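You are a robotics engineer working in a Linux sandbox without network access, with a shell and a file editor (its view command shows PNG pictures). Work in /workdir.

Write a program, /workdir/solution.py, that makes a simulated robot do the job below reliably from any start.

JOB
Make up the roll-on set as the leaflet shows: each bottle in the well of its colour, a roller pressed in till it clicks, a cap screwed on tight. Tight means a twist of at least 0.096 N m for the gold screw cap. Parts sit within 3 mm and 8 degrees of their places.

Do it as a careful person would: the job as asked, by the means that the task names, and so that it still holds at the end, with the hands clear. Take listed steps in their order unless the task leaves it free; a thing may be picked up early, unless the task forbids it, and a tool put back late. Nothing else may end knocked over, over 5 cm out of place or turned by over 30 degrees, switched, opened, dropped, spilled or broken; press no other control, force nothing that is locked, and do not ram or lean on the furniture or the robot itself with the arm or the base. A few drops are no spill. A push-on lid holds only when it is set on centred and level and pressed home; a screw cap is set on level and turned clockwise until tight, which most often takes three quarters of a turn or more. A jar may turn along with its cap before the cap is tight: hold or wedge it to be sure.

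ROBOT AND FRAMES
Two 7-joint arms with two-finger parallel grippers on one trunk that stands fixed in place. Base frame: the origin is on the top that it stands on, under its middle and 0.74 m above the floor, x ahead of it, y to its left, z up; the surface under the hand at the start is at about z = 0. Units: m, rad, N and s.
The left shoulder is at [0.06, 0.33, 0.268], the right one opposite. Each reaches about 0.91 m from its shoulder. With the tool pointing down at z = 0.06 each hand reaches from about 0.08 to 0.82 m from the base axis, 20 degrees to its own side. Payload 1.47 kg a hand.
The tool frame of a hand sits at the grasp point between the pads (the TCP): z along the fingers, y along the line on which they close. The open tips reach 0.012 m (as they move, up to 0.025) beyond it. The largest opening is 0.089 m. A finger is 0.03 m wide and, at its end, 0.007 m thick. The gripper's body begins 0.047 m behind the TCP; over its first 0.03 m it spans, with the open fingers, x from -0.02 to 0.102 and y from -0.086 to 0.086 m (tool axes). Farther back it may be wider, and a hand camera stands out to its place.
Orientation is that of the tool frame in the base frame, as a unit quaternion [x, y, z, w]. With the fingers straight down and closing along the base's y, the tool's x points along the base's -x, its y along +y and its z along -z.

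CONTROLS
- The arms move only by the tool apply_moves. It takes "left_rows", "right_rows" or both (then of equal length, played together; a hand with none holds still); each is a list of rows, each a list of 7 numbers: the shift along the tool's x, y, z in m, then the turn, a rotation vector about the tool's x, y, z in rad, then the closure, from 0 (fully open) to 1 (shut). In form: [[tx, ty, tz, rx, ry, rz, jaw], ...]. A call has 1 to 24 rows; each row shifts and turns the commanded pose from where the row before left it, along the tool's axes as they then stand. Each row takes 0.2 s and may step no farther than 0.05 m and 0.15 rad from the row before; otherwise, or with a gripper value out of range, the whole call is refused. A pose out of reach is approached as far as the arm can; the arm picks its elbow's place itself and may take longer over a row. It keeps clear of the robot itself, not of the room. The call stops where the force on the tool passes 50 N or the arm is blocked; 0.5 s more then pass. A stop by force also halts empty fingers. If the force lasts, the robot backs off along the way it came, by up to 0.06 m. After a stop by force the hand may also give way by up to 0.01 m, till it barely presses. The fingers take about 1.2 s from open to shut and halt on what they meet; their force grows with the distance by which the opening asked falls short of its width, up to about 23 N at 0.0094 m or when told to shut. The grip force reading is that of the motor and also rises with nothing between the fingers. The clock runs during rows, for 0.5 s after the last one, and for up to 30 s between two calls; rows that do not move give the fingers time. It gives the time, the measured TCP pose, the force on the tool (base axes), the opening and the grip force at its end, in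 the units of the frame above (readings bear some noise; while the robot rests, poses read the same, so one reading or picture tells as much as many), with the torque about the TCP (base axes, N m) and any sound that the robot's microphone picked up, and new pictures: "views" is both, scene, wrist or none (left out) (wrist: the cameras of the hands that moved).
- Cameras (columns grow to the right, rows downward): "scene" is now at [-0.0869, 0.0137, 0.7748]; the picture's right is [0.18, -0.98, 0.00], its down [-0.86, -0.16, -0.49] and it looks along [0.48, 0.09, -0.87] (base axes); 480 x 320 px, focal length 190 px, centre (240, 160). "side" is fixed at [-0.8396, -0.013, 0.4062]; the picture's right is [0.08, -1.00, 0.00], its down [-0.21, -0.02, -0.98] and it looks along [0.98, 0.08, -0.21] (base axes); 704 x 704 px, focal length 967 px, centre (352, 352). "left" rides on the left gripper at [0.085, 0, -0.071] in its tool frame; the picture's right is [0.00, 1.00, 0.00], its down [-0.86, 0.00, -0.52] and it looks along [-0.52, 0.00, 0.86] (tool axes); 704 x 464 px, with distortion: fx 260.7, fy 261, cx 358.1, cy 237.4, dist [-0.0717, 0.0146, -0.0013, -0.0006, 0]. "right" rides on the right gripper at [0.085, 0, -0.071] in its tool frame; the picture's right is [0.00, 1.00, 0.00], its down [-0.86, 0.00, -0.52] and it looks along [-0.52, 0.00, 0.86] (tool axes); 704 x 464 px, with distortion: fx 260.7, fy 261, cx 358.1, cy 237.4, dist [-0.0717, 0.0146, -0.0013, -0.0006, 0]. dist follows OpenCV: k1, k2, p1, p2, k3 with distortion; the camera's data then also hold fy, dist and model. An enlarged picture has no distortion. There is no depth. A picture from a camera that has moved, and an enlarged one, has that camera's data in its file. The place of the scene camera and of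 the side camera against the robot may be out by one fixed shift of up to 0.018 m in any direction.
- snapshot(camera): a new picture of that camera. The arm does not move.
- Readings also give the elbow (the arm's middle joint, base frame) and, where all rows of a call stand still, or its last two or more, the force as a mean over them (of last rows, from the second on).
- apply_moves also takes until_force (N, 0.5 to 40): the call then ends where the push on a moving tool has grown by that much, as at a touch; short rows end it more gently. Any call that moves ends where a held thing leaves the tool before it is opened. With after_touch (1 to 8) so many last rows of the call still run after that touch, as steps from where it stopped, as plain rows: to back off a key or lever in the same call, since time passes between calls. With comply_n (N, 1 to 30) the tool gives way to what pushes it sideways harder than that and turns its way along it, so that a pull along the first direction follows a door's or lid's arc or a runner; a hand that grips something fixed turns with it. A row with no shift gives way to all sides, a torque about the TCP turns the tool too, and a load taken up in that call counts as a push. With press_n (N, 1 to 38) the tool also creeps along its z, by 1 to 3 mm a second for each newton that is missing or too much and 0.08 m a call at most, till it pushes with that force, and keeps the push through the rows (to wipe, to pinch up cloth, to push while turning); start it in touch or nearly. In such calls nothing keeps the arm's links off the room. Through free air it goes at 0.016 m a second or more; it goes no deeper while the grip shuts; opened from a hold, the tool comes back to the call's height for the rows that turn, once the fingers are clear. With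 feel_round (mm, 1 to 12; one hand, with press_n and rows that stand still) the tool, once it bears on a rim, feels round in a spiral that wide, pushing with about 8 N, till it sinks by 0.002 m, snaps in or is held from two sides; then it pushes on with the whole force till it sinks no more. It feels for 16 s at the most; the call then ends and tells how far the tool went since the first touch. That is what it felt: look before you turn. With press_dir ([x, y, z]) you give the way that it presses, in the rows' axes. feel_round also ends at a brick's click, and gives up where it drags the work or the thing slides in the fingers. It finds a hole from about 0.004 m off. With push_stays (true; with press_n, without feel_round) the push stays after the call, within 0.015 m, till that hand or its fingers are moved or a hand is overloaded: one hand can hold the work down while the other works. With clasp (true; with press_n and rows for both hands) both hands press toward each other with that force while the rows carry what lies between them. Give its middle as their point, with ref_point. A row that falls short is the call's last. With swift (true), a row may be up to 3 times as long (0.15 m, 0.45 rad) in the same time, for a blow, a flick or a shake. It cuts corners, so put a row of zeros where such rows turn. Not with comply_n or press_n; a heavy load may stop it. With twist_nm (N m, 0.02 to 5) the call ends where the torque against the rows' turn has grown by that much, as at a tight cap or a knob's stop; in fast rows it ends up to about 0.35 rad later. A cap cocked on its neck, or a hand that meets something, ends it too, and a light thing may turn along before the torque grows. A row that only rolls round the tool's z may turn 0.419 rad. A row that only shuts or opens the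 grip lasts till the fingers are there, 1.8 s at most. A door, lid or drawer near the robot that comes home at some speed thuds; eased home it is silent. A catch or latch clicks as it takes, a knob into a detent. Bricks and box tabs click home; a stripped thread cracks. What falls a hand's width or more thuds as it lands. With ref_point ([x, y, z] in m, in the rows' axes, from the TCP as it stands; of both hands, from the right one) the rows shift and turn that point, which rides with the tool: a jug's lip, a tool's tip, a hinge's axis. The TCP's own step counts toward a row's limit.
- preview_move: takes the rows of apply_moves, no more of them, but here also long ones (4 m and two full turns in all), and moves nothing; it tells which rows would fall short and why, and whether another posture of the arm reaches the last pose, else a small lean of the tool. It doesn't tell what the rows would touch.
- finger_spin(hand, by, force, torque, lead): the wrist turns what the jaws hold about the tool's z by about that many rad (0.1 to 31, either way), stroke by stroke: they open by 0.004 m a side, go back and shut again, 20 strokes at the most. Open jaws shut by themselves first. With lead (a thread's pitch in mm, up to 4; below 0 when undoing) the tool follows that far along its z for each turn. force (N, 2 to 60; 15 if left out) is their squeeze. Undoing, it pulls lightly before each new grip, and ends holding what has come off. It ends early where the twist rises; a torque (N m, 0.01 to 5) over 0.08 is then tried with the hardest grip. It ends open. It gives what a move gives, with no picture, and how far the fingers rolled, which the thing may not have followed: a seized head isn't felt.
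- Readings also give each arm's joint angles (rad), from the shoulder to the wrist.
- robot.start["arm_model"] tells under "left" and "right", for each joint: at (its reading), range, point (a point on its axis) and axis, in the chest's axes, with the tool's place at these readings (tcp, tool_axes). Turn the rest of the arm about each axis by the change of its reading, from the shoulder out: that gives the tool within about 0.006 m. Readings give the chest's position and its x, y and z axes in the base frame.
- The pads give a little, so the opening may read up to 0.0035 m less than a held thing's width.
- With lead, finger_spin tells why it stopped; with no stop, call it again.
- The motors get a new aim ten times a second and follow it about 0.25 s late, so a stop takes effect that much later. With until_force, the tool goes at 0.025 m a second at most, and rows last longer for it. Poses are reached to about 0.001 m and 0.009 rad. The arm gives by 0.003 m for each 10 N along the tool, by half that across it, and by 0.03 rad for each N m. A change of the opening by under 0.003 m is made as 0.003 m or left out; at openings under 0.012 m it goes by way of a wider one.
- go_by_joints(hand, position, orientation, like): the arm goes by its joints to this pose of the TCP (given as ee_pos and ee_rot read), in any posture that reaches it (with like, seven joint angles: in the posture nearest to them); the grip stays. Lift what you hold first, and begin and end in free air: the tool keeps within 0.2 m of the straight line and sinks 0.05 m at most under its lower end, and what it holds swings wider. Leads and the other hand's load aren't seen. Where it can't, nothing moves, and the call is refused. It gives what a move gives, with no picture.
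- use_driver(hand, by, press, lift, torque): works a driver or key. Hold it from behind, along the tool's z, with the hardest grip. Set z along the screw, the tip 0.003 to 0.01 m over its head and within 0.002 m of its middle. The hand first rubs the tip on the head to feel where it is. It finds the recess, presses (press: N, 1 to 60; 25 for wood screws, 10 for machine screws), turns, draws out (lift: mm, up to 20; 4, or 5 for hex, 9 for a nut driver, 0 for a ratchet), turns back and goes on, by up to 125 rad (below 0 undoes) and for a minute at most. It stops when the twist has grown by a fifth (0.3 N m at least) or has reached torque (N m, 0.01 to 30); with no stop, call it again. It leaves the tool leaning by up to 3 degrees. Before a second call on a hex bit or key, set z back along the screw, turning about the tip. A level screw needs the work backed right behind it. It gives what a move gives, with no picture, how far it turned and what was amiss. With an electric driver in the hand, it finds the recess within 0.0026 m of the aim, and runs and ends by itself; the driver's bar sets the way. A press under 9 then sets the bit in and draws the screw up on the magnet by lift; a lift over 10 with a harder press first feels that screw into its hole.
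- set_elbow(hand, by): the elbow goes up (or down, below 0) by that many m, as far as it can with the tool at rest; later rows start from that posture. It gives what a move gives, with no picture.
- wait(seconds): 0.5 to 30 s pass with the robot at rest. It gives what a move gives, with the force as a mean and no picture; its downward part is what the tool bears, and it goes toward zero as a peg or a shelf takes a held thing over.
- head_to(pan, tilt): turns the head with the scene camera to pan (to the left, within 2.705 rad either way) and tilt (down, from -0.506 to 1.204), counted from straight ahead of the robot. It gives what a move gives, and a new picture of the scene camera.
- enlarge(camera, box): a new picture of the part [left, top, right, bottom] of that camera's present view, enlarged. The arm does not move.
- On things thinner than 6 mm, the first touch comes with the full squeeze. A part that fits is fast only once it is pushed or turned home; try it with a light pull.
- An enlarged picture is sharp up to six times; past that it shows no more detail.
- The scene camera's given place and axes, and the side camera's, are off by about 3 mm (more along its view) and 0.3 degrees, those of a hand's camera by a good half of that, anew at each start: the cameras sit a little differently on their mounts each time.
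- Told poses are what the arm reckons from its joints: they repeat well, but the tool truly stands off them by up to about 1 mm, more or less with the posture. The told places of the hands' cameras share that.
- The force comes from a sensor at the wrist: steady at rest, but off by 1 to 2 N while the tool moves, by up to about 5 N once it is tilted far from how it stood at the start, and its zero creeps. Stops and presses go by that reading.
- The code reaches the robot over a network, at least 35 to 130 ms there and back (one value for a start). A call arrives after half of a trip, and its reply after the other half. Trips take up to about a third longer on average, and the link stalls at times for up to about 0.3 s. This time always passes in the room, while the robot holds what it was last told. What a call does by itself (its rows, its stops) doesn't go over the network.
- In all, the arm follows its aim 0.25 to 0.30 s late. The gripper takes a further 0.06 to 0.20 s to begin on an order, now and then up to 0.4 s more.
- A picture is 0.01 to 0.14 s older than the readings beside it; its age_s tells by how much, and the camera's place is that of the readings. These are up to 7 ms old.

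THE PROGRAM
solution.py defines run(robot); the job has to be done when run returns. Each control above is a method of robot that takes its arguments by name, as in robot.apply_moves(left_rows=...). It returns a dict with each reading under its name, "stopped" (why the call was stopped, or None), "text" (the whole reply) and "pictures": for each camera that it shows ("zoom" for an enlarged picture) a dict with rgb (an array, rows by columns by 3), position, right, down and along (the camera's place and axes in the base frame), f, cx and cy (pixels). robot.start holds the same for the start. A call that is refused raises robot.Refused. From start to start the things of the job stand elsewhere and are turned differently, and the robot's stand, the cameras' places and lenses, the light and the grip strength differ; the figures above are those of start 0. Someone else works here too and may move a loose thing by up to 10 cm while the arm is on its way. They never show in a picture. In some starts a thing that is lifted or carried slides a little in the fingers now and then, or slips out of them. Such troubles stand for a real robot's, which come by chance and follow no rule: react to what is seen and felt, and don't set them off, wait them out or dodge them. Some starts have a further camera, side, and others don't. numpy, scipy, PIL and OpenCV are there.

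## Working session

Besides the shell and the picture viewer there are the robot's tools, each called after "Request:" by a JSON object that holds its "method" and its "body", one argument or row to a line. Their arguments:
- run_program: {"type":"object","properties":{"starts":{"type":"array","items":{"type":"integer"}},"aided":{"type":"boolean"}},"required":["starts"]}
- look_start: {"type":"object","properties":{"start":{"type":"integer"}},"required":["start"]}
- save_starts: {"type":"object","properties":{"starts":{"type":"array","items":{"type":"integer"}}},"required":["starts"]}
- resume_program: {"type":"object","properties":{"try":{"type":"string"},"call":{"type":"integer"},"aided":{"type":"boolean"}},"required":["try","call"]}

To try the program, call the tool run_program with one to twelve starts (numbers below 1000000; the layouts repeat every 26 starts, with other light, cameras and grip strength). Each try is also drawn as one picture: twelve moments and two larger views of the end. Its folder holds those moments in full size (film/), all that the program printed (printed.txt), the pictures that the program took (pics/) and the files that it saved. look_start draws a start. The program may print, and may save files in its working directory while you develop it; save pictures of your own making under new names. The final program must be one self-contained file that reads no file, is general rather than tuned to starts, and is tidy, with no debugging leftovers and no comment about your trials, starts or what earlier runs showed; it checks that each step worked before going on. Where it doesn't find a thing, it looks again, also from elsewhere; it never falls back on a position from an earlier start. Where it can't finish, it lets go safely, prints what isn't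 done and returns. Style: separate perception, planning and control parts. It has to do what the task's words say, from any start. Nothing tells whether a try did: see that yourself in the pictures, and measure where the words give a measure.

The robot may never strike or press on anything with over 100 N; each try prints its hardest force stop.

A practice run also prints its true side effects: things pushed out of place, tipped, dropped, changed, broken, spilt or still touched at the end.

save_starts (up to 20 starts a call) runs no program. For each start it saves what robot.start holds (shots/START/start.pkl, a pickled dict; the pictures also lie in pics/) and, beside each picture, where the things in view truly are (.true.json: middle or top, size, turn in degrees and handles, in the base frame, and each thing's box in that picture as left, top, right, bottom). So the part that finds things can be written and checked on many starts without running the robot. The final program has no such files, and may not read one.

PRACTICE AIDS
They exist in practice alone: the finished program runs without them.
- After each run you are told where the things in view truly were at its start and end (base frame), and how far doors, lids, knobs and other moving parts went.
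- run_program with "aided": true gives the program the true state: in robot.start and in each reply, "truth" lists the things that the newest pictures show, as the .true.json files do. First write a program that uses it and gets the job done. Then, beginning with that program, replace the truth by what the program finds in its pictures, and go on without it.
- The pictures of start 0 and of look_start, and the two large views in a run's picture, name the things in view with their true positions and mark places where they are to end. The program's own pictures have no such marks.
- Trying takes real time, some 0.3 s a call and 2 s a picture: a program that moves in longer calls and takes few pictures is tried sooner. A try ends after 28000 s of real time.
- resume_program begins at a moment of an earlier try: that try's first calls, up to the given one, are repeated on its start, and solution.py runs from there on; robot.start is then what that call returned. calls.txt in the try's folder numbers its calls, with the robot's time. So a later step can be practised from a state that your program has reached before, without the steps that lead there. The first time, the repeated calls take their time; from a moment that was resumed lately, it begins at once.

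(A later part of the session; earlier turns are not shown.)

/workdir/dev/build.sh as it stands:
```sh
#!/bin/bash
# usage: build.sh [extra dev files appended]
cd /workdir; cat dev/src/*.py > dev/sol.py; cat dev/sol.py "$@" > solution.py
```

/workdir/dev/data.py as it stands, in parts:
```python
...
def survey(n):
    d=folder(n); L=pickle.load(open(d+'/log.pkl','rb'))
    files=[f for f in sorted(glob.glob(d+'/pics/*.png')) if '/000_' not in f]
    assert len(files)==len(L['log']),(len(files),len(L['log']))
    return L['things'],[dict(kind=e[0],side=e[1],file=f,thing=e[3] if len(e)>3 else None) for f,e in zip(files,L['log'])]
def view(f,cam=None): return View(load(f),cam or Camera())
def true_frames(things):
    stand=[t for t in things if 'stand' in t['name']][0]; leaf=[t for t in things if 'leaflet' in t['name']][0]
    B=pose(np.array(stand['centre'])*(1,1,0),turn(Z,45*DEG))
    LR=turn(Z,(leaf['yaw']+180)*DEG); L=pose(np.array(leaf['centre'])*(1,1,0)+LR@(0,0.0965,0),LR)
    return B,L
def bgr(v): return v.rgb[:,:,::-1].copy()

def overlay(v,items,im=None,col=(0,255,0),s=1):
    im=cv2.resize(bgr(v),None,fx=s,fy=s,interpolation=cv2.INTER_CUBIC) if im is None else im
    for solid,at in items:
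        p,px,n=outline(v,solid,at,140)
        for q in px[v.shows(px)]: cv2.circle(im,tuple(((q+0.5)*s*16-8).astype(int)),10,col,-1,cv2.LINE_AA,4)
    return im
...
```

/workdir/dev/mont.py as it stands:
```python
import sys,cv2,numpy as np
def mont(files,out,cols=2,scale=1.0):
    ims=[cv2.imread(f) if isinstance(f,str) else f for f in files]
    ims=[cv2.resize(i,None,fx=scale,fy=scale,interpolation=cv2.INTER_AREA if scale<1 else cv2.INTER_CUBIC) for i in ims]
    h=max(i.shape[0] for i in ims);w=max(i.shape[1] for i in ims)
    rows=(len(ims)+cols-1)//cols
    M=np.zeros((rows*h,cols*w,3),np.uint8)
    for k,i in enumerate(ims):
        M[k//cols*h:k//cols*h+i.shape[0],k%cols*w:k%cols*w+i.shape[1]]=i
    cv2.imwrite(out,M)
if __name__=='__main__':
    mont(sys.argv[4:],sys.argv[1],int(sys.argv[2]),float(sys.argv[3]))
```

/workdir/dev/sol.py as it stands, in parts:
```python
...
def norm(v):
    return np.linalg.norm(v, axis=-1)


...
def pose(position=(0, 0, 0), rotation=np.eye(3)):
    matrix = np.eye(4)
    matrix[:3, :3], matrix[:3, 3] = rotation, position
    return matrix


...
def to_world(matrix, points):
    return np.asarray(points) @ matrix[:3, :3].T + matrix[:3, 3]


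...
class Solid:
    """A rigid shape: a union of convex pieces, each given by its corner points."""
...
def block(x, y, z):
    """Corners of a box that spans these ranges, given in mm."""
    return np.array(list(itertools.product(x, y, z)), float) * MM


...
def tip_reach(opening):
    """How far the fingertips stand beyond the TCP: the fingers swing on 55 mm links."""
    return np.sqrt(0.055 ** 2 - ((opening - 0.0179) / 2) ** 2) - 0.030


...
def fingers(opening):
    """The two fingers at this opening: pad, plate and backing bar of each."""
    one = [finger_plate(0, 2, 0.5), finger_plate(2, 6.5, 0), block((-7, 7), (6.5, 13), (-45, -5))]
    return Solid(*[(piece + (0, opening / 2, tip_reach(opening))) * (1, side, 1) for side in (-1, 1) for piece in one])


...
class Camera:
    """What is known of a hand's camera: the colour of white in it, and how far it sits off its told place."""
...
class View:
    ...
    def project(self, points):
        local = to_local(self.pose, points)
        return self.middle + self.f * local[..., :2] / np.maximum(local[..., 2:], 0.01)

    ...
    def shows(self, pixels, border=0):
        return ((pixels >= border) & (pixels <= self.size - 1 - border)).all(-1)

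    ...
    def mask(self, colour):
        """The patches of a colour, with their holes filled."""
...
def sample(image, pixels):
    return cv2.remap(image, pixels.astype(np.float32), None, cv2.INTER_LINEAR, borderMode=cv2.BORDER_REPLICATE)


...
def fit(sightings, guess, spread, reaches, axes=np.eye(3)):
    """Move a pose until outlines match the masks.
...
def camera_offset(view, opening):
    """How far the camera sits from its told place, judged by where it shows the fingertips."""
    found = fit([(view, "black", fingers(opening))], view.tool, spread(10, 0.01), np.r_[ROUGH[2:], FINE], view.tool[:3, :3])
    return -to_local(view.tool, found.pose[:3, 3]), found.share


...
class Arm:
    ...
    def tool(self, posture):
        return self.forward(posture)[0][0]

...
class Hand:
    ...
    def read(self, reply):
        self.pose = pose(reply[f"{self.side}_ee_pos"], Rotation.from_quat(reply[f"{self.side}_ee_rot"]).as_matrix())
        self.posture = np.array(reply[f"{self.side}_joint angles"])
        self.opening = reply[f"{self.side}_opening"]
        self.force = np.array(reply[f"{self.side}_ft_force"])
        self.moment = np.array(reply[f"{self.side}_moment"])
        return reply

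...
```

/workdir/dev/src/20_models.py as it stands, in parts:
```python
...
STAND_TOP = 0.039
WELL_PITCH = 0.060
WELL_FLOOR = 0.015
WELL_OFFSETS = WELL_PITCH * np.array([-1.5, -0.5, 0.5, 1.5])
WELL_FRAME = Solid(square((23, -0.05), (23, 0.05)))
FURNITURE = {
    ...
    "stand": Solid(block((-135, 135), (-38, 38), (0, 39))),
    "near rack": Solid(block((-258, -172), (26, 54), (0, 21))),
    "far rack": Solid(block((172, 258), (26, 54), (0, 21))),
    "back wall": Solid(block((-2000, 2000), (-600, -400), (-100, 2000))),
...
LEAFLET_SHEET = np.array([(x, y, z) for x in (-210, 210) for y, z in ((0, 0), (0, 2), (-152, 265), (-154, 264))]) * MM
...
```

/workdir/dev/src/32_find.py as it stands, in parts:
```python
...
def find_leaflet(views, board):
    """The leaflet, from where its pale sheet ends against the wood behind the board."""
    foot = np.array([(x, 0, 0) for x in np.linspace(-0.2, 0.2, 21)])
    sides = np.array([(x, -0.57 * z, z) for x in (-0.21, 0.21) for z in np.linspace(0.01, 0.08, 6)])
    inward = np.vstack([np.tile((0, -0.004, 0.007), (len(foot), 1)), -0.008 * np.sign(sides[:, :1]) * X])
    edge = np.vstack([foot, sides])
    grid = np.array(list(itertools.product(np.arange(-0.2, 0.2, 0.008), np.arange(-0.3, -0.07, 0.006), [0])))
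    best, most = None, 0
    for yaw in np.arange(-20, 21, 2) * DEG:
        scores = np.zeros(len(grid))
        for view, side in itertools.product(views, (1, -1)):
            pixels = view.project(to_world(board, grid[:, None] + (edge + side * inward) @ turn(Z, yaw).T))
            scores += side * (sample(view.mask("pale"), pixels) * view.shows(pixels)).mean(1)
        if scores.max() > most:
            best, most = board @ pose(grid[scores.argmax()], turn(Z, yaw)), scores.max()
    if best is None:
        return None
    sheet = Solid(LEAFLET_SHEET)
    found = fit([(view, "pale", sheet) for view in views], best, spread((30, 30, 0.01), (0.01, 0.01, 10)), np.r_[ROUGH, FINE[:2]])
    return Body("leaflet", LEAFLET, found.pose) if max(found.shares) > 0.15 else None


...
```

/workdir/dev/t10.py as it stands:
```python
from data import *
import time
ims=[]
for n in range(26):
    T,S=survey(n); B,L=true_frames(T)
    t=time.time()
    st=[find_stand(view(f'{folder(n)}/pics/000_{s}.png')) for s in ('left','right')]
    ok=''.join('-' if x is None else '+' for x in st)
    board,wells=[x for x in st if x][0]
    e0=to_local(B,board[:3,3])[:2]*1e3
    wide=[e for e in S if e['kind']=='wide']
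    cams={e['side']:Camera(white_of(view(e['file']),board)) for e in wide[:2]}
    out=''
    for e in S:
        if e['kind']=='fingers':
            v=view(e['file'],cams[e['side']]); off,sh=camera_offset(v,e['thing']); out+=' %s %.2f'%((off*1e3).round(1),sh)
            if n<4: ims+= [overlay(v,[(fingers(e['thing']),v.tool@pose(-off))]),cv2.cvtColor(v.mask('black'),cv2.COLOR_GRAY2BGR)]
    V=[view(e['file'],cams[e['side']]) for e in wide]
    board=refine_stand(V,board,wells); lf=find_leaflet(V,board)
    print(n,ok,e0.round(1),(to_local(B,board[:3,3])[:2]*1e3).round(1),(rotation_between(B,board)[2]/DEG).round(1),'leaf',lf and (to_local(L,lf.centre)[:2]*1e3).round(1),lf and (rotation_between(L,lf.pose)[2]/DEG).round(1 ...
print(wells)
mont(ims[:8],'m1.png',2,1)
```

View /workdir/dev/m1.png

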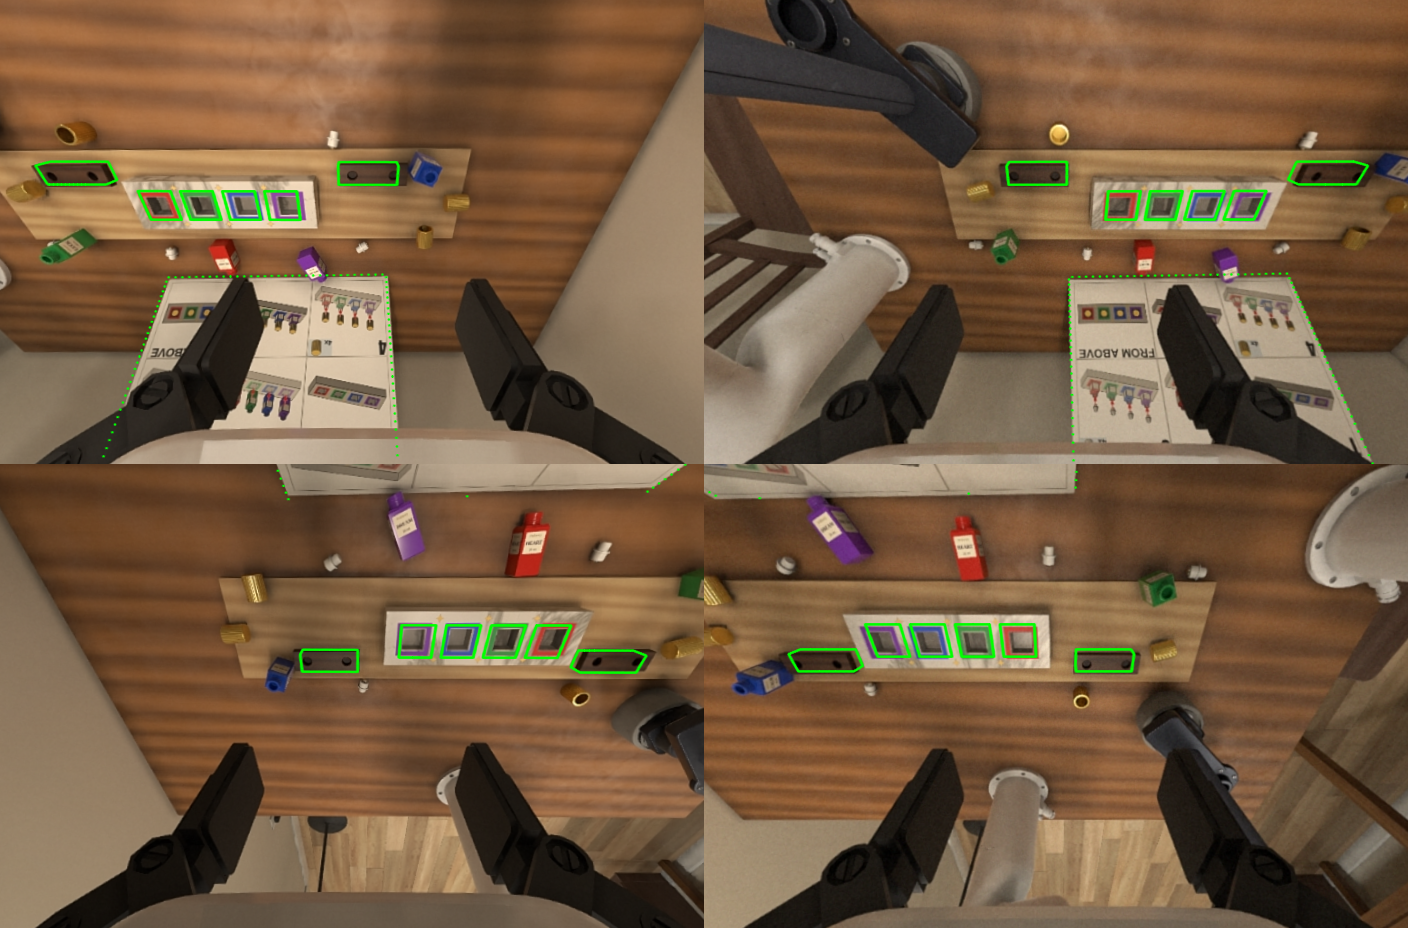

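```bash
cd /workdir/dev; cat > t13.py <<'EOF'
from data import *
res=0.00025
uu,vv=np.meshgrid(np.arange(-0.38,0.38,res),np.arange(0.09,-0.09,-res))
acc={z:np.zeros(uu.shape+(3,)) for z in (0.039,0.021,0.009)}; cnt={z:np.zeros(uu.shape) for z in acc}
for n in range(26):
    T,S=survey(n); B,L=true_frames(T)
    for e in S:
        if e['kind']=='wide':
            v=view(e['file'])
            for z in acc:
                px=v.project(to_world(B,np.stack([uu,vv,uu*0+z],-1))); m=v.shows(px,3)
                acc[z]+=sample(v.rgb,px)*m[...,None]; cnt[z]+=m
ims={z:(acc[z]/np.maximum(cnt[z],1)[...,None]) for z in acc}
def edges(prof,coord,thr):
    g=np.abs(np.gradient(prof,axis=0)).sum(1); from scipy.signal import find_peaks
    return (coord[find_peaks(g,height=thr,distance=8)[0]]*1e3).round(1)
print('stand u',edges(ims[0.039][340:380].mean(0),uu[0],3)); 
for u in (-0.096,-0.032,0.032,0.096):
    i=int((u+0.38)/res); print('stand v',edges(ims[0.039][:,i-20:i+20].mean(1),vv[:,0],3))
print('rack u',edges(ims[0.021][195:205].mean(0),uu[0],1.5))
for u in (-0.22,0.22):
    i=int((u+0.38)/res); print('rack v',edges(ims[0.021][:,i-20:i+20].mean(1),vv[:,0],1.5)); print('board v',edges(ims[0.009][:,i-20:i+20].mean(1),vv[:,0],1))
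print('board u',edges(ims[0.009][500:600].mean(0),uu[0],1))
mont([ims[z].astype(np.uint8)[:,:,::-1].copy() for z in (0.039,0.021)],'m1.png',1,0.5)
EOF
python3 t13.py
```

```text
stand u [-343.5 -135.  -118.8 -111.8 -108.8  -81.8  -79.3  -73.   -61.   -54.5  -45.   -18.3   -8.8    9.5   15.7   19.    46.    49.5   55.    73.5   82.5  109.2  113.5  119.7  135.5  345.5]
stand v [ 79.7  77.2  57.5  38.5  22.7  16.2  13.2 -14.  -16.8 -23.8 -38.8 -80.3]
stand v [ 80.   38.2  22.5  13.  -13.  -17.  -22.5 -38.5]
stand v [ 78.7  38.   23.2  16.2  13.  -13.3 -16.5 -22.5 -38.8]
stand v [ 80.2  78.   36.7  22.2  14.7  12.7 -13.  -16.5 -22.5 -38.5 -78.8]
rack u [-353.3 -269.8 -256.3 -243.3 -196.3 -183.5 -159.3 -151.  -133.5 -105.    42.7   60.7  133.7  151.2  162.   183.7  196.7  243.2  257.   271.   354.2]
rack v [ 76.2  57.2  18.7  16.5  12.5 -68.  -70.  -75.3 -78.3]
board v [ 74.7  68.   62.5  59.5  56.   30.5  23.    9.7 -33.8 -41.8 -63.  -73.5 -75.5]
rack v [ 77.2  58.2  19.2 -67.  -69.5 -75.3 -78. ]
board v [ 82.   74.   69.   62.7  57.7  54.5  29.5  21.5  19.5   7.7   5.2   3.  -46.  -68.5 -73.5 -76.3 -83.8 -86.8]
board u [-359.5  129.7  360.5]
```

View /workdir/dev/m1.png

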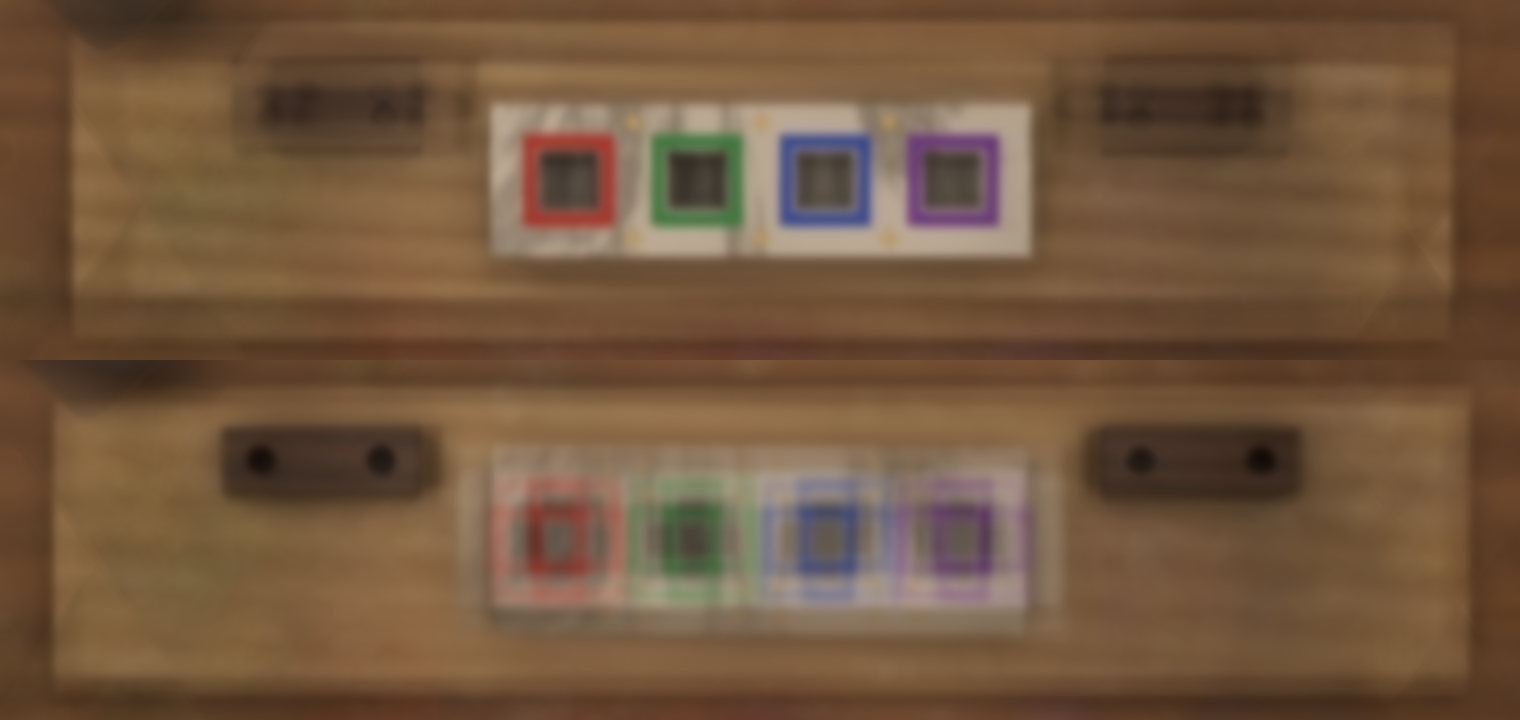

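```bash
cd /workdir/dev; sed -i 's/WELL_PITCH = 0.060/WELL_PITCH = 0.064/; s/square((23, -0.05), (23, 0.05))/square((22.75, -0.05), (22.75, 0.05))/; s/block((-258, -172), (26, 54)/block((-270, -170), (23, 57)/; s/block((172, 258), (26, 54)/block((170, 270), (23, 57)/; s/^LEAFLET_SHEET = .*/LEAFLET_FOOT = Solid(np.vstack([block((-210, 210), (0,), (0, 2)), block((-210, 210), (-57,), (100,))]))/; s/^LEAFLET = .*/LEAFLET = Solid(np.vstack([block((-210, 210), (0, -193), (0, 2)), block((-210, 210), (-152,), (265,))]))/' src/20_models.py
python3 - <<'EOF'
p='src/32_find.py'; s=open(p).read()
s=s.replace('''    sheet = Solid(LEAFLET_SHEET)
    found = fit([(view, "pale", sheet) for view in views], best,''','''    found = fit([(view, "pale", LEAFLET_FOOT) for view in views], best,''')
open(p,'w').write(s)
EOF
bash build.sh; python3 t10.py
```

```text
0 ++ [1.1 1.2] [ 1.5 -1.2] 0.5 leaf [ 0.4 -4.3] 0.0  [-1.4 -0.6 -0.1] 0.19 [0.4 0.8 1.8] 0.17 2.1
1 -+ [ 1.3 -0.3] [ 0.1 -0.6] 0.3 leaf [-1.8 -3.7] 0.4  [-3.2  1.8  1.9] 0.21 [-0.5  0.3  3.9] 0.20 2.0Traceback (most recent call last):
  File "/workdir/dev/t10.py", line 9, in <module>
    board,wells=[x for x in st if x][0]
                ~~~~~~~~~~~~~~~~~~~~^^^
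IndexError: list index out of range
```

View /workdir/dev/m1.png

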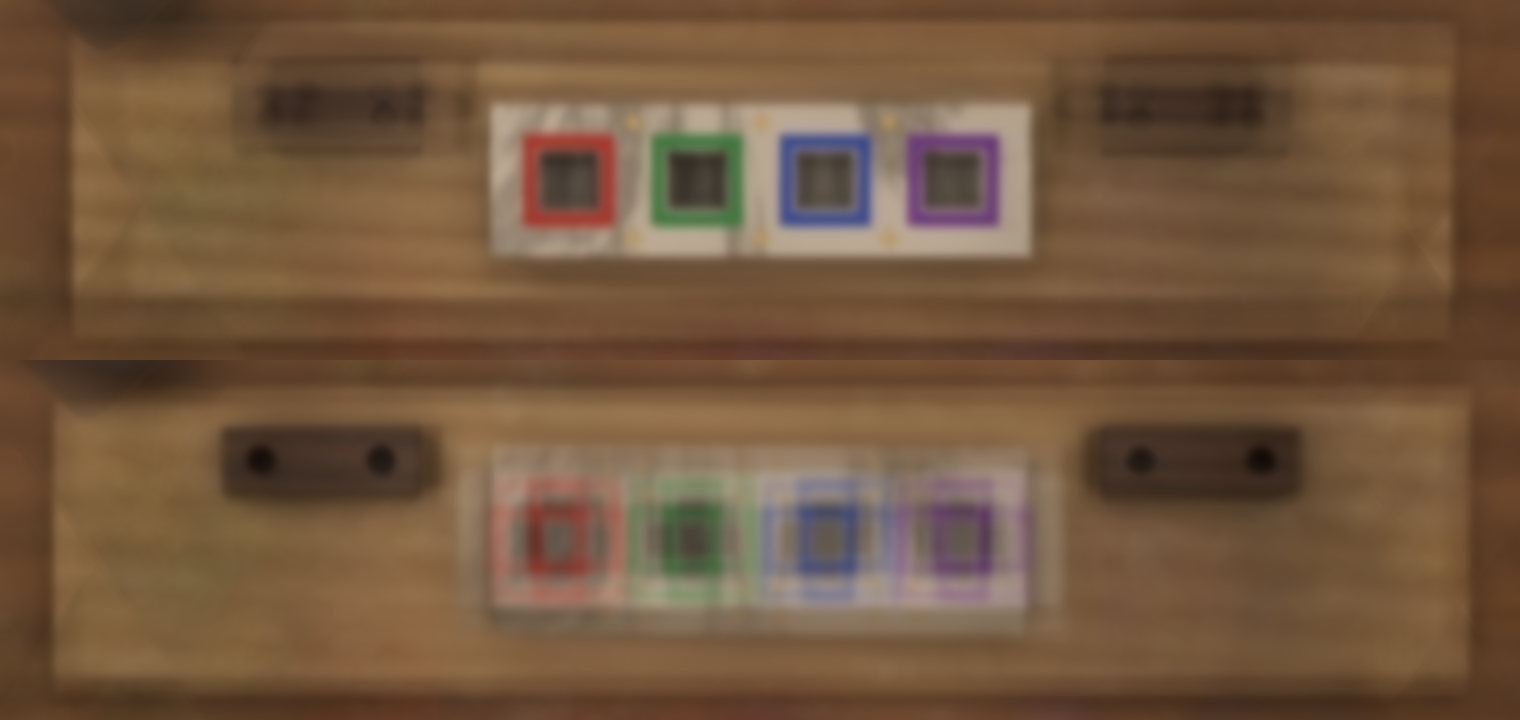

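```bash
cd /workdir/dev; sed -i "s#for s in ('left','right')\]#for s in ('left','right')]+[find_stand(view(e['file'])) for e in S if e['kind']=='wide']#" t10.py; python3 t10.py
```

```text
0 ++++++ [1.1 1.2] [ 1.5 -1.2] 0.5 leaf [ 0.4 -4.3] 0.0  [-1.4 -0.6 -0.1] 0.19 [0.4 0.8 1.8] 0.17 2.5
1 -+++++ [ 1.3 -0.3] [ 0.1 -0.6] 0.3 leaf [-1.8 -3.7] 0.4  [-3.2  1.8  1.9] 0.21 [-0.5  0.3  3.9] 0.20 2.1
2 --++++ [0.1 4.3] [0.8 0.9] -0.1 leaf None None  [-3.9  0.1  4.2] 0.23 [-1.1 -0.7  4.9] 0.20 2.1
3 +-++++ [-0.7  0.5] [1.3 0.1] -0.3 leaf [ 2.3 -2.3] 0.1  [-2.3  1.7  0.6] 0.19 [-3.9  1.   3.3] 0.20 2.2
4 --++++ [ 1.5 -0.6] [0.6 0.2] -0.0 leaf [-0.9  0.5] 0.2  [ 1.  -0.7  0.8] 0.20 [-0.4 -0.1  0.1] 0.14 2.0
5 -+++++ [-0.5  0.7] [-0.8 -0.1] -0.1 leaf [0.8 0.5] 0.0  [-2.   0.6  2.4] 0.24 [-1.2 -0.2 -1. ] 0.22 2.3
6 --++++ [0.2 1.4] [-0.7  0.3] 0.1 leaf [-0.8 -1.1] 0.1  [-3.4 -0.9  4. ] 0.21 [-0.7  0.4  0.7] 0.17 2.0
7 -+++++ [ 4.4 -1.5] [ 0.2 -0.9] -0.3 leaf [ 0.4 -1. ] 0.9  [-2.7  0.6  2.8] 0.21 [ 1.9 -1.1 -0.1] 0.14 2.3
8 ++++++ [-1.4  2.6] [ 0.8 -0.6] -0.1 leaf [ 1.  -3.1] -0.5  [-2.6 -0.2 -0.5] 0.21 [-4.6  0.5  3.1] 0.18 2.2
9 +-++++ [0.5 1.4] [ 1.7 -0.6] -0.2 leaf [-1.  -0.9] -0.2  [ 0.6  0.7 -0.8] 0.23 [-2.8  1.9  4.2] 0.23 2.2
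10 +-++++ [1.7 1.1] [0.7 0.9] 0.2 leaf [-0.4  0.5] 0.5  [-0.3 -0.9  2. ] 0.23 [-4.1 -0.3  2.6] 0.22 2.5
11 --++++ [-4.   2.6] [-0.7  0.7] -0.2 leaf [ 0.  -0.6] -0.1  [-3.  2.  4.] 0.19 [-1.  -1.   0.4] 0.16 2.4
12 ++++++ [ 0.2 -1.9] [ 0.5 -1.3] 0.1 leaf [ 1.8 -0.8] 0.4  [-0.1  0.8  1.9] 0.26 [-2.  -2.2  3. ] 0.20 2.5
13 +-++++ [-0.6 -0.9] [ 0.2 -1.1] 0.0 leaf [ 1.8 -3.5] -0.5  [-1.6  0.3  2.1] 0.20 [-3.2 -1.   1.5] 0.18 2.0
14 -+++++ [2.6 1. ] [ 0.8 -0.7] 0.0 leaf [2.6 1.1] -0.4  [ 0.4 -1.4 -0. ] 0.21 [ 0.  -1.7  2.1] 0.21 2.0
15 ++++++ [-0.4 -1.7] [ 0.3 -1. ] 0.1 leaf [-0.3 -0.7] 0.1  [-0.6  1.5 -1.2] 0.19 [ 0.3 -0.8  0.2] 0.21 2.2
16 +-++++ [-1.3  0.4] [ 1.4 -0.3] 0.0 leaf [-1.1 -2. ] -0.3  [-2.2  0.2  1.6] 0.21 [-2.1 -0.1  3.3] 0.20 2.5
17 +-++++ [0.3 1.8] [1.8 0.7] 0.1 leaf [-0.3 -0.4] -0.3  [-1.5 -2.7  2.4] 0.24 [-1.5 -0.9  1. ] 0.25 2.6
18 --++++ [-0.1  1.2] [-0.  -0.2] -0.0 leaf [ 2.4 -1.3] 0.1  [-2.7 -0.6  4.6] 0.25 [-0.   0.1  0.1] 0.20 2.8
19 --++++ [-0.3 -2.4] [-0.7 -0.5] -0.0 leaf [0.3 2.2] -0.2  [0.6 0.1 0.9] 0.22 [ 0.8  1.  -0.1] 0.20 2.7
20 -+++++ [-2.3  4.3] [-1.3  0.3] 0.0 leaf [-6.5 -1.8] 0.4  [-3.1 -0.7  6. ] 0.20 [-3.3 -0.1  1.4] 0.25 2.7
21 --++++ [4.4 1.8] [2.8 0.2] 0.1 leaf [-0.2 -1.5] 0.3  [-0.9 -1.4  1. ] 0.24 [-2.7 -1.2  4.6] 0.20 2.4
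22 -+++++ [0.6 2.9] [ 0.6 -0.4] 0.4 leaf None None  [1.4 0.8 0. ] 0.18 [-2.5 -2.   5.5] 0.21 2.5
23 --++++ [0.3 1.5] [-0.2  0.4] -0.1 leaf [-1.6 -1.3] 0.5  [-1.2 -1.   2.3] 0.23 [-3.8 -0.   1.7] 0.16 2.4
24 +-++++ [-1.5  1.2] [-0.3  1.2] -0.1 leaf [-0.5  1. ] 0.3  [-0.5  0.7  0.7] 0.21 [-1.1  0.3  1. ] 0.19 2.5
25 --++++ [-0.3  2.1] [1.1 0.3] 0.1 leaf [1.2 0. ] 0.3  [-1.2  0.3 -1.2] 0.25 [-0.5  0.6  1.2] 0.21 2.0
{'red': np.float64(-0.096), 'green': np.float64(-0.032), 'blue': np.float64(0.032), 'purple': np.float64(0.096)}
```

View /workdir/dev/m1.png

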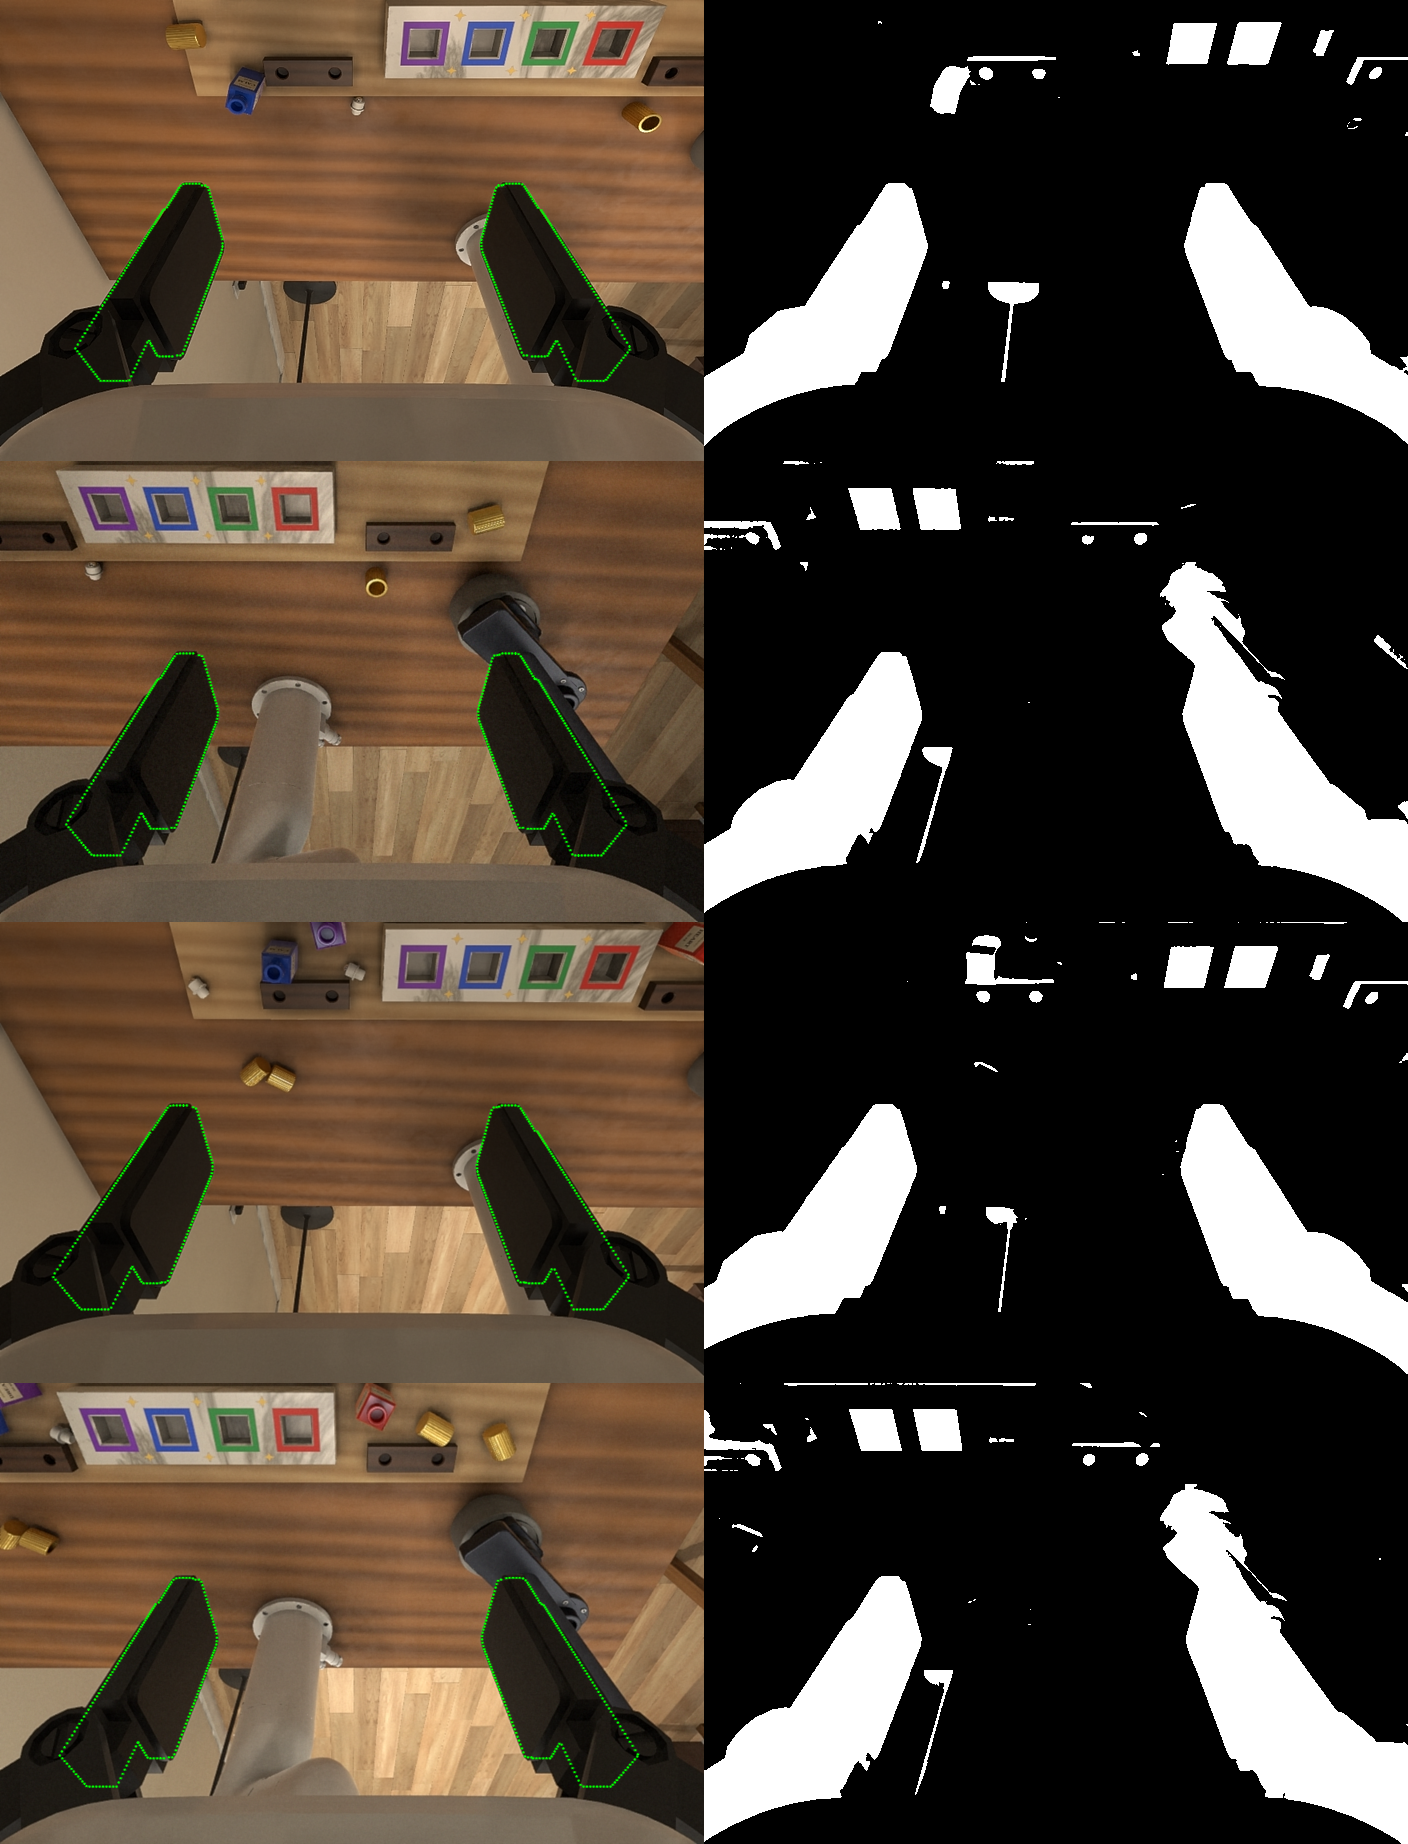

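```bash
cd /workdir/dev; grep -o "grip.*" ../runs/007_start0/printed.txt | head -4; cat > t14.py <<'EOF'
from data import *
ims=[]
for f,op in (('006',0.04),('008',0.014)):
    v=view(f'../runs/007_start0/pics/{f}_zoom.png'); off,sh=camera_offset(v,op); print(off*1e3,sh)
    im=cv2.resize(np.clip(255*(bgr(v)/255.)**0.6,0,255).astype(np.uint8),None,fx=2,fy=2,interpolation=cv2.INTER_CUBIC)
    ims+=[overlay(v,[(fingers(op),v.tool@pose(-off))],im,s=2)]
mont(ims,'m1.png',1,1)
EOF
python3 t14.py
```

```text
grip 0.5495495495495495 t 5.6 0.0396 0.1 [0.0, 0.0, 0.0]
grip 0.8423423423423424 t 7.1 0.0136 0.0 [0.1, 0.1, 0.1]
grip 0 t 9.0 0.0883 0.2 [0.2, -0.1, 0.2]
[-1.9944 -0.5591  1.0076] 0.1352768885052509
[-3.1813 -0.4632  2.9067] 0.17340490837627343
```

View /workdir/dev/m1.png

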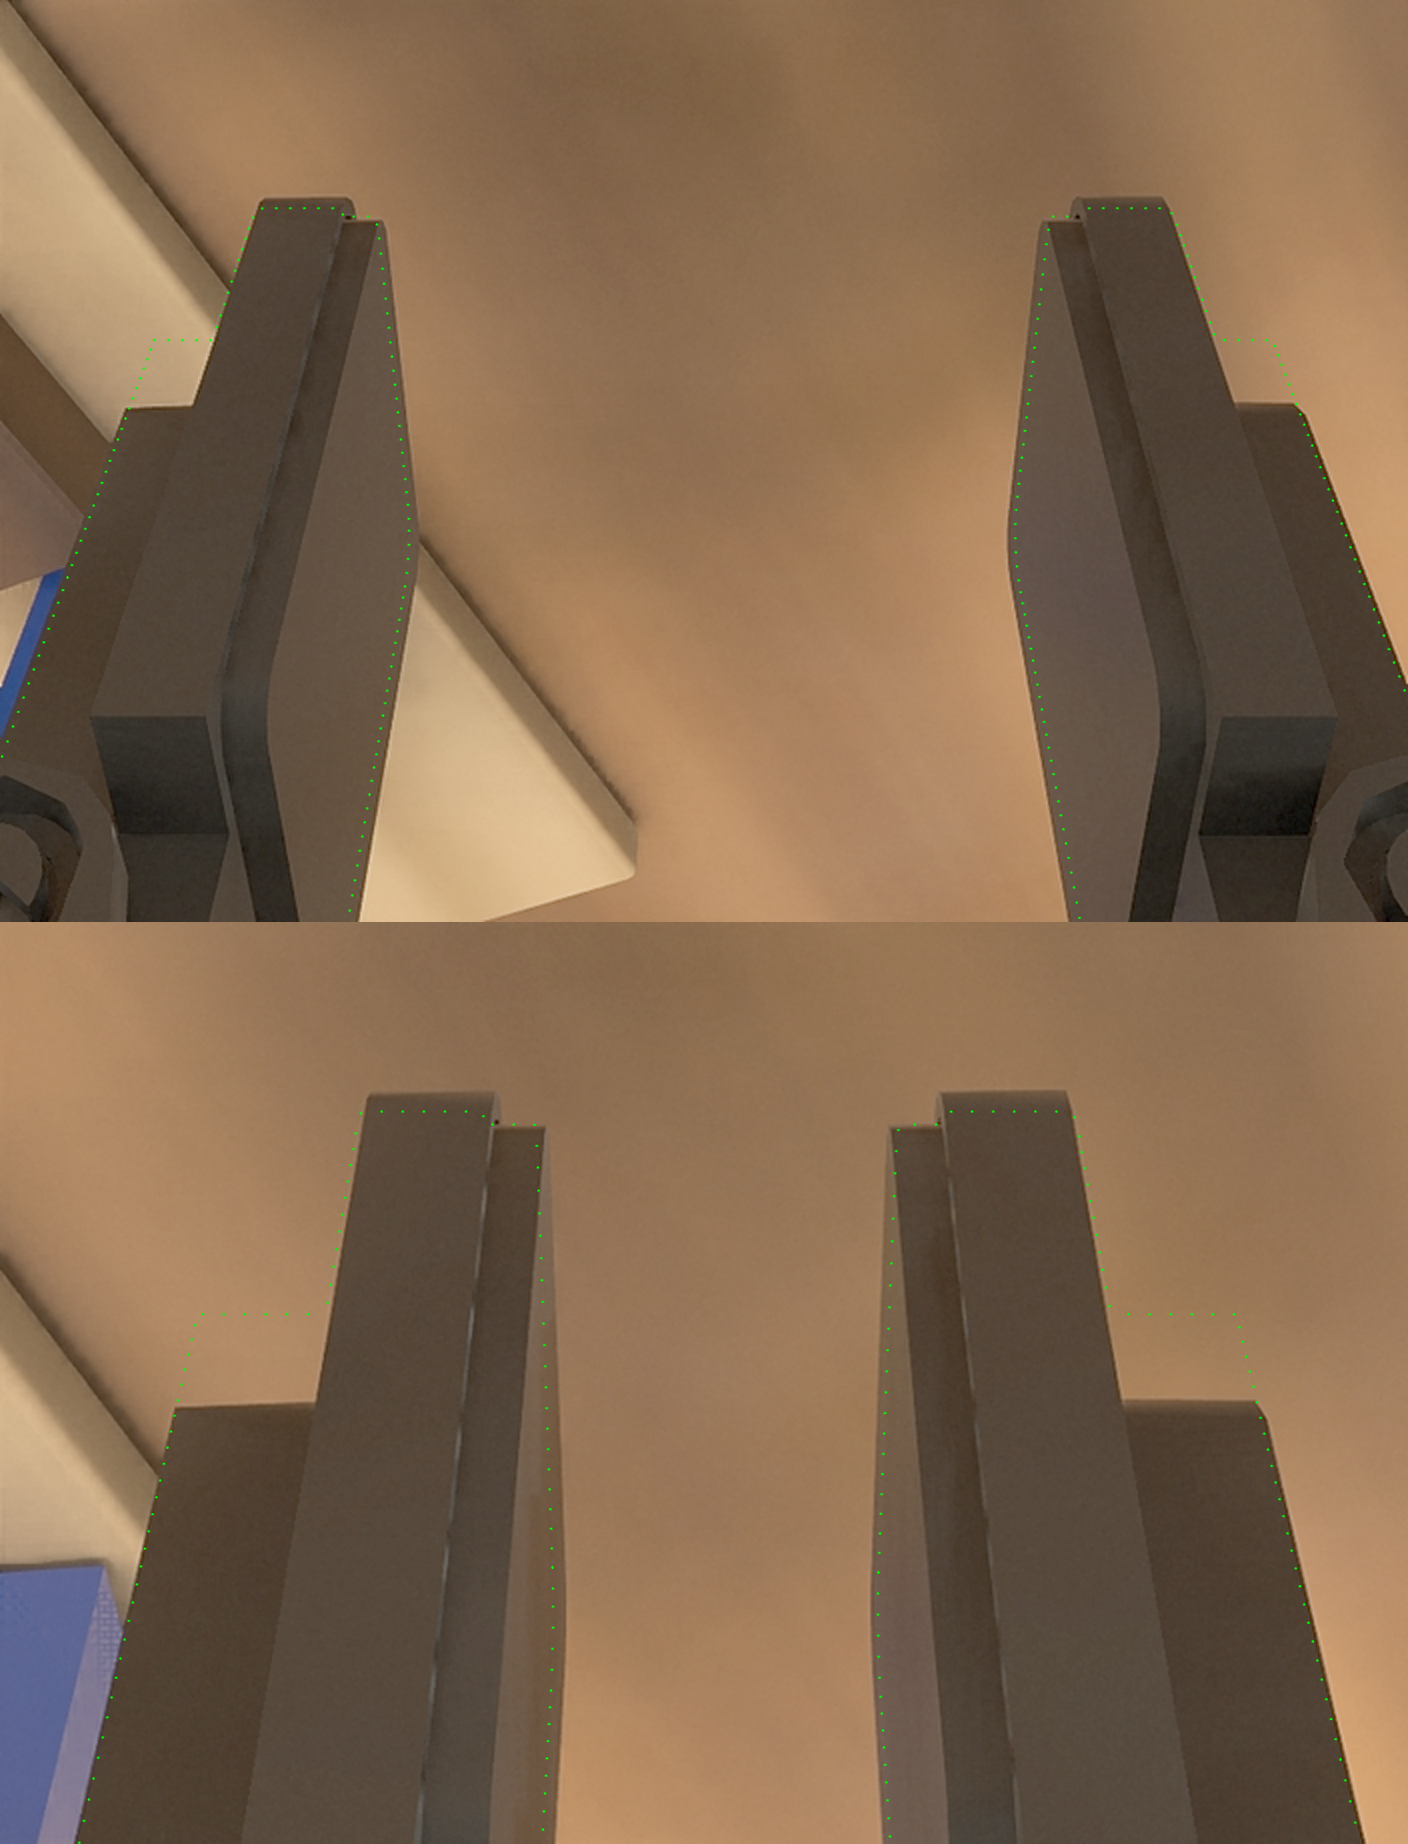

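```bash
cd /workdir/dev; cat > shapefit.py <<'EOF'
from data import *
from scipy.optimize import least_squares
def sdist(view_project,pieces,pts):
    d=np.full(len(pts),1e9)
    for P in pieces:
        px=view_project(P); ring=cv2.convexHull(px.astype(np.float32),returnPoints=False)[:,0]
        a=px[ring]; e=np.roll(a,-1,0)-a; l=norm(e); k=l>1e-4; n=e[k][:,::-1]*(1,-1)/l[k,None]
        d=np.minimum(d,(pts@n.T-(a[k]*n).sum(1)).max(1))
    return d
def contour(mask,step=3):
    c=np.vstack([c[:,0] for c in cv2.findContours((mask>0).astype(np.uint8),cv2.RETR_LIST,cv2.CHAIN_APPROX_NONE)[0] if len(c)>100]).astype(float)[::step]
    c=c[(c>3).all(1)&(c<np.array(mask.shape[::-1])-4).all(1)]
    b=cv2.GaussianBlur(mask.astype(np.float32)/255,(0,0),1.5); gx,gy=cv2.Sobel(b,-1,1,0)/8,cv2.Sobel(b,-1,0,1)/8
    for _ in range(2):
        g=np.c_[sample(gx,c[None])[0],sample(gy,c[None])[0]]; c=c+np.clip((0.5-sample(b,c[None])[0])[:,None]*g/np.maximum((g*g).sum(1),1e-4)[:,None],-1,1)
    return c
EOF
cat > t15.py <<'EOF'
from shapefit import *
names='pad_in pad_out plate_out half rad inset_side inset_tip bar_half bar_out bar_end tip0 link c0'.split()
x0=np.array([0,2,6.5,15,4,0.5,1,7,13,8,30,55,17.9])
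def model(x,op):
    pad_in,pad_out,plate_out,half,rad,ins,int_,bh,bo,be,tip0,link,c0=x
    tip=np.sqrt(link**2-((op*1e3-c0)/2)**2)-link+55-tip0
    def plate(y0,y1,h,t,r):
        arc=[(h-r+r*np.cos(a),-t-r+r*np.sin(a)) for a in np.linspace(0,np.pi/2,6)]+[(h,-36)]
        return np.array([(s*x,y,z) for x,z in arc for s in (-1,1) for y in (y0,y1)])
    one=[plate(pad_in,pad_out,half-ins,int_,rad-ins),plate(pad_out,plate_out,half,0,rad),block((-bh,bh),(plate_out,bo),(-45,-be))*1e3]
    return [(p+(0,op*500,tip))*(1,s,1)*1e-3 for s in (-1,1) for p in one]
D=[]
def add(f,op,cam,camid):
    v=view(f,cam); c=contour(v.mask('black'),4 if camid==0 else 8)
    off,_=camera_offset(v,op)
    d=sdist(lambda P:v.project(to_world(v.tool,P-off)),model(x0,op),c)*0.12/v.f
    lim=v.project(to_world(v.tool,np.array([-0.015,0,tip_reach(op)-0.024])-off))[1]
    c=c[(np.abs(d)<0.0015)&(c[:,1]<lim)]; D.append((v,op,c,camid)); return off
O=[]
for f,op in (('003',0.0888),('006',0.0396),('008',0.0136)): o=add(f'../runs/007_start0/pics/{f}_zoom.png',op,Camera(),0)
O.append(o)
for n in range(1,26):
    T,S=survey(n)
    for e in S:
        if e['kind']=='fingers': O.append(add(e['file'],e['thing'],Camera(),len(O)))
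O=np.array(O)*1e3
def res(p):
    x=p[:13]; off=p[13:].reshape(-1,3)*1e-3
    r=[sdist(lambda P:v.project(to_world(v.tool,P-off[i])),model(x,op),c)*120/v.f*(1 if i==0 else 0.3) for v,op,c,i in D]
    return np.concatenate(r+[off.ravel()*1e3*0.01,off.mean(0)*1e3*0.3,(x-x0)*0.02,[(x[3]-15)*0.2]])
n=len(res(np.r_[x0,O.ravel()])); sp=np.zeros((n,13+O.size),bool); sp[:,:13]=1; k=0
for v,op,c,i in D: sp[k:k+len(c),13+3*i:16+3*i]=1; k+=len(c)
sp[k:]=1
r=least_squares(res,np.r_[x0,O.ravel()],loss='soft_l1',f_scale=0.05,diff_step=None,x_scale=1.0,max_nfev=25)
print(dict(zip(names,r.x[:13].round(2).tolist()))); off=r.x[13:].reshape(-1,3); print(off[0],off.mean(0),off.std(0)); 
k=0
for v,op,c,i in D[:5]: print(op,len(c),np.median(np.abs(r.fun[k:k+len(c)]))); k+=len(c)
ims=[]
for v,op,c,i in D[:3]:
    im=np.clip(255*(bgr(v)/255.)**0.6,0,255).astype(np.uint8); ims.append(overlay(v,[(Solid(*model(r.x[:13],op)),v.tool@pose(-off[0]*1e-3))],im))
mont(ims,'m1.png',2,1)
EOF
time python3 t15.py
```

```text
{'pad_in': 1.18, 'pad_out': 2.56, 'plate_out': 6.85, 'half': 17.34, 'rad': 5.69, 'inset_side': 2.23, 'inset_tip': 0.44, 'bar_half': 9.19, 'bar_out': 13.91, 'bar_end': 12.69, 'tip0': 29.93, 'link': 53.26, 'c0': 19.83}
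[ 1.5694 -0.5402 -1.7919] [ 1.3131 -0.0813  0.0366] [1.5707 1.0763 1.8998]
0.0888 162 0.12475323538861148
0.0396 171 0.03688955729160316
0.0136 319 0.07657748157742288
0.0888 71 0.018587298345639398
0.0888 51 0.015831161805869735
real	2m16.886s
user	2m20.683s
sys	0m0.584s
```

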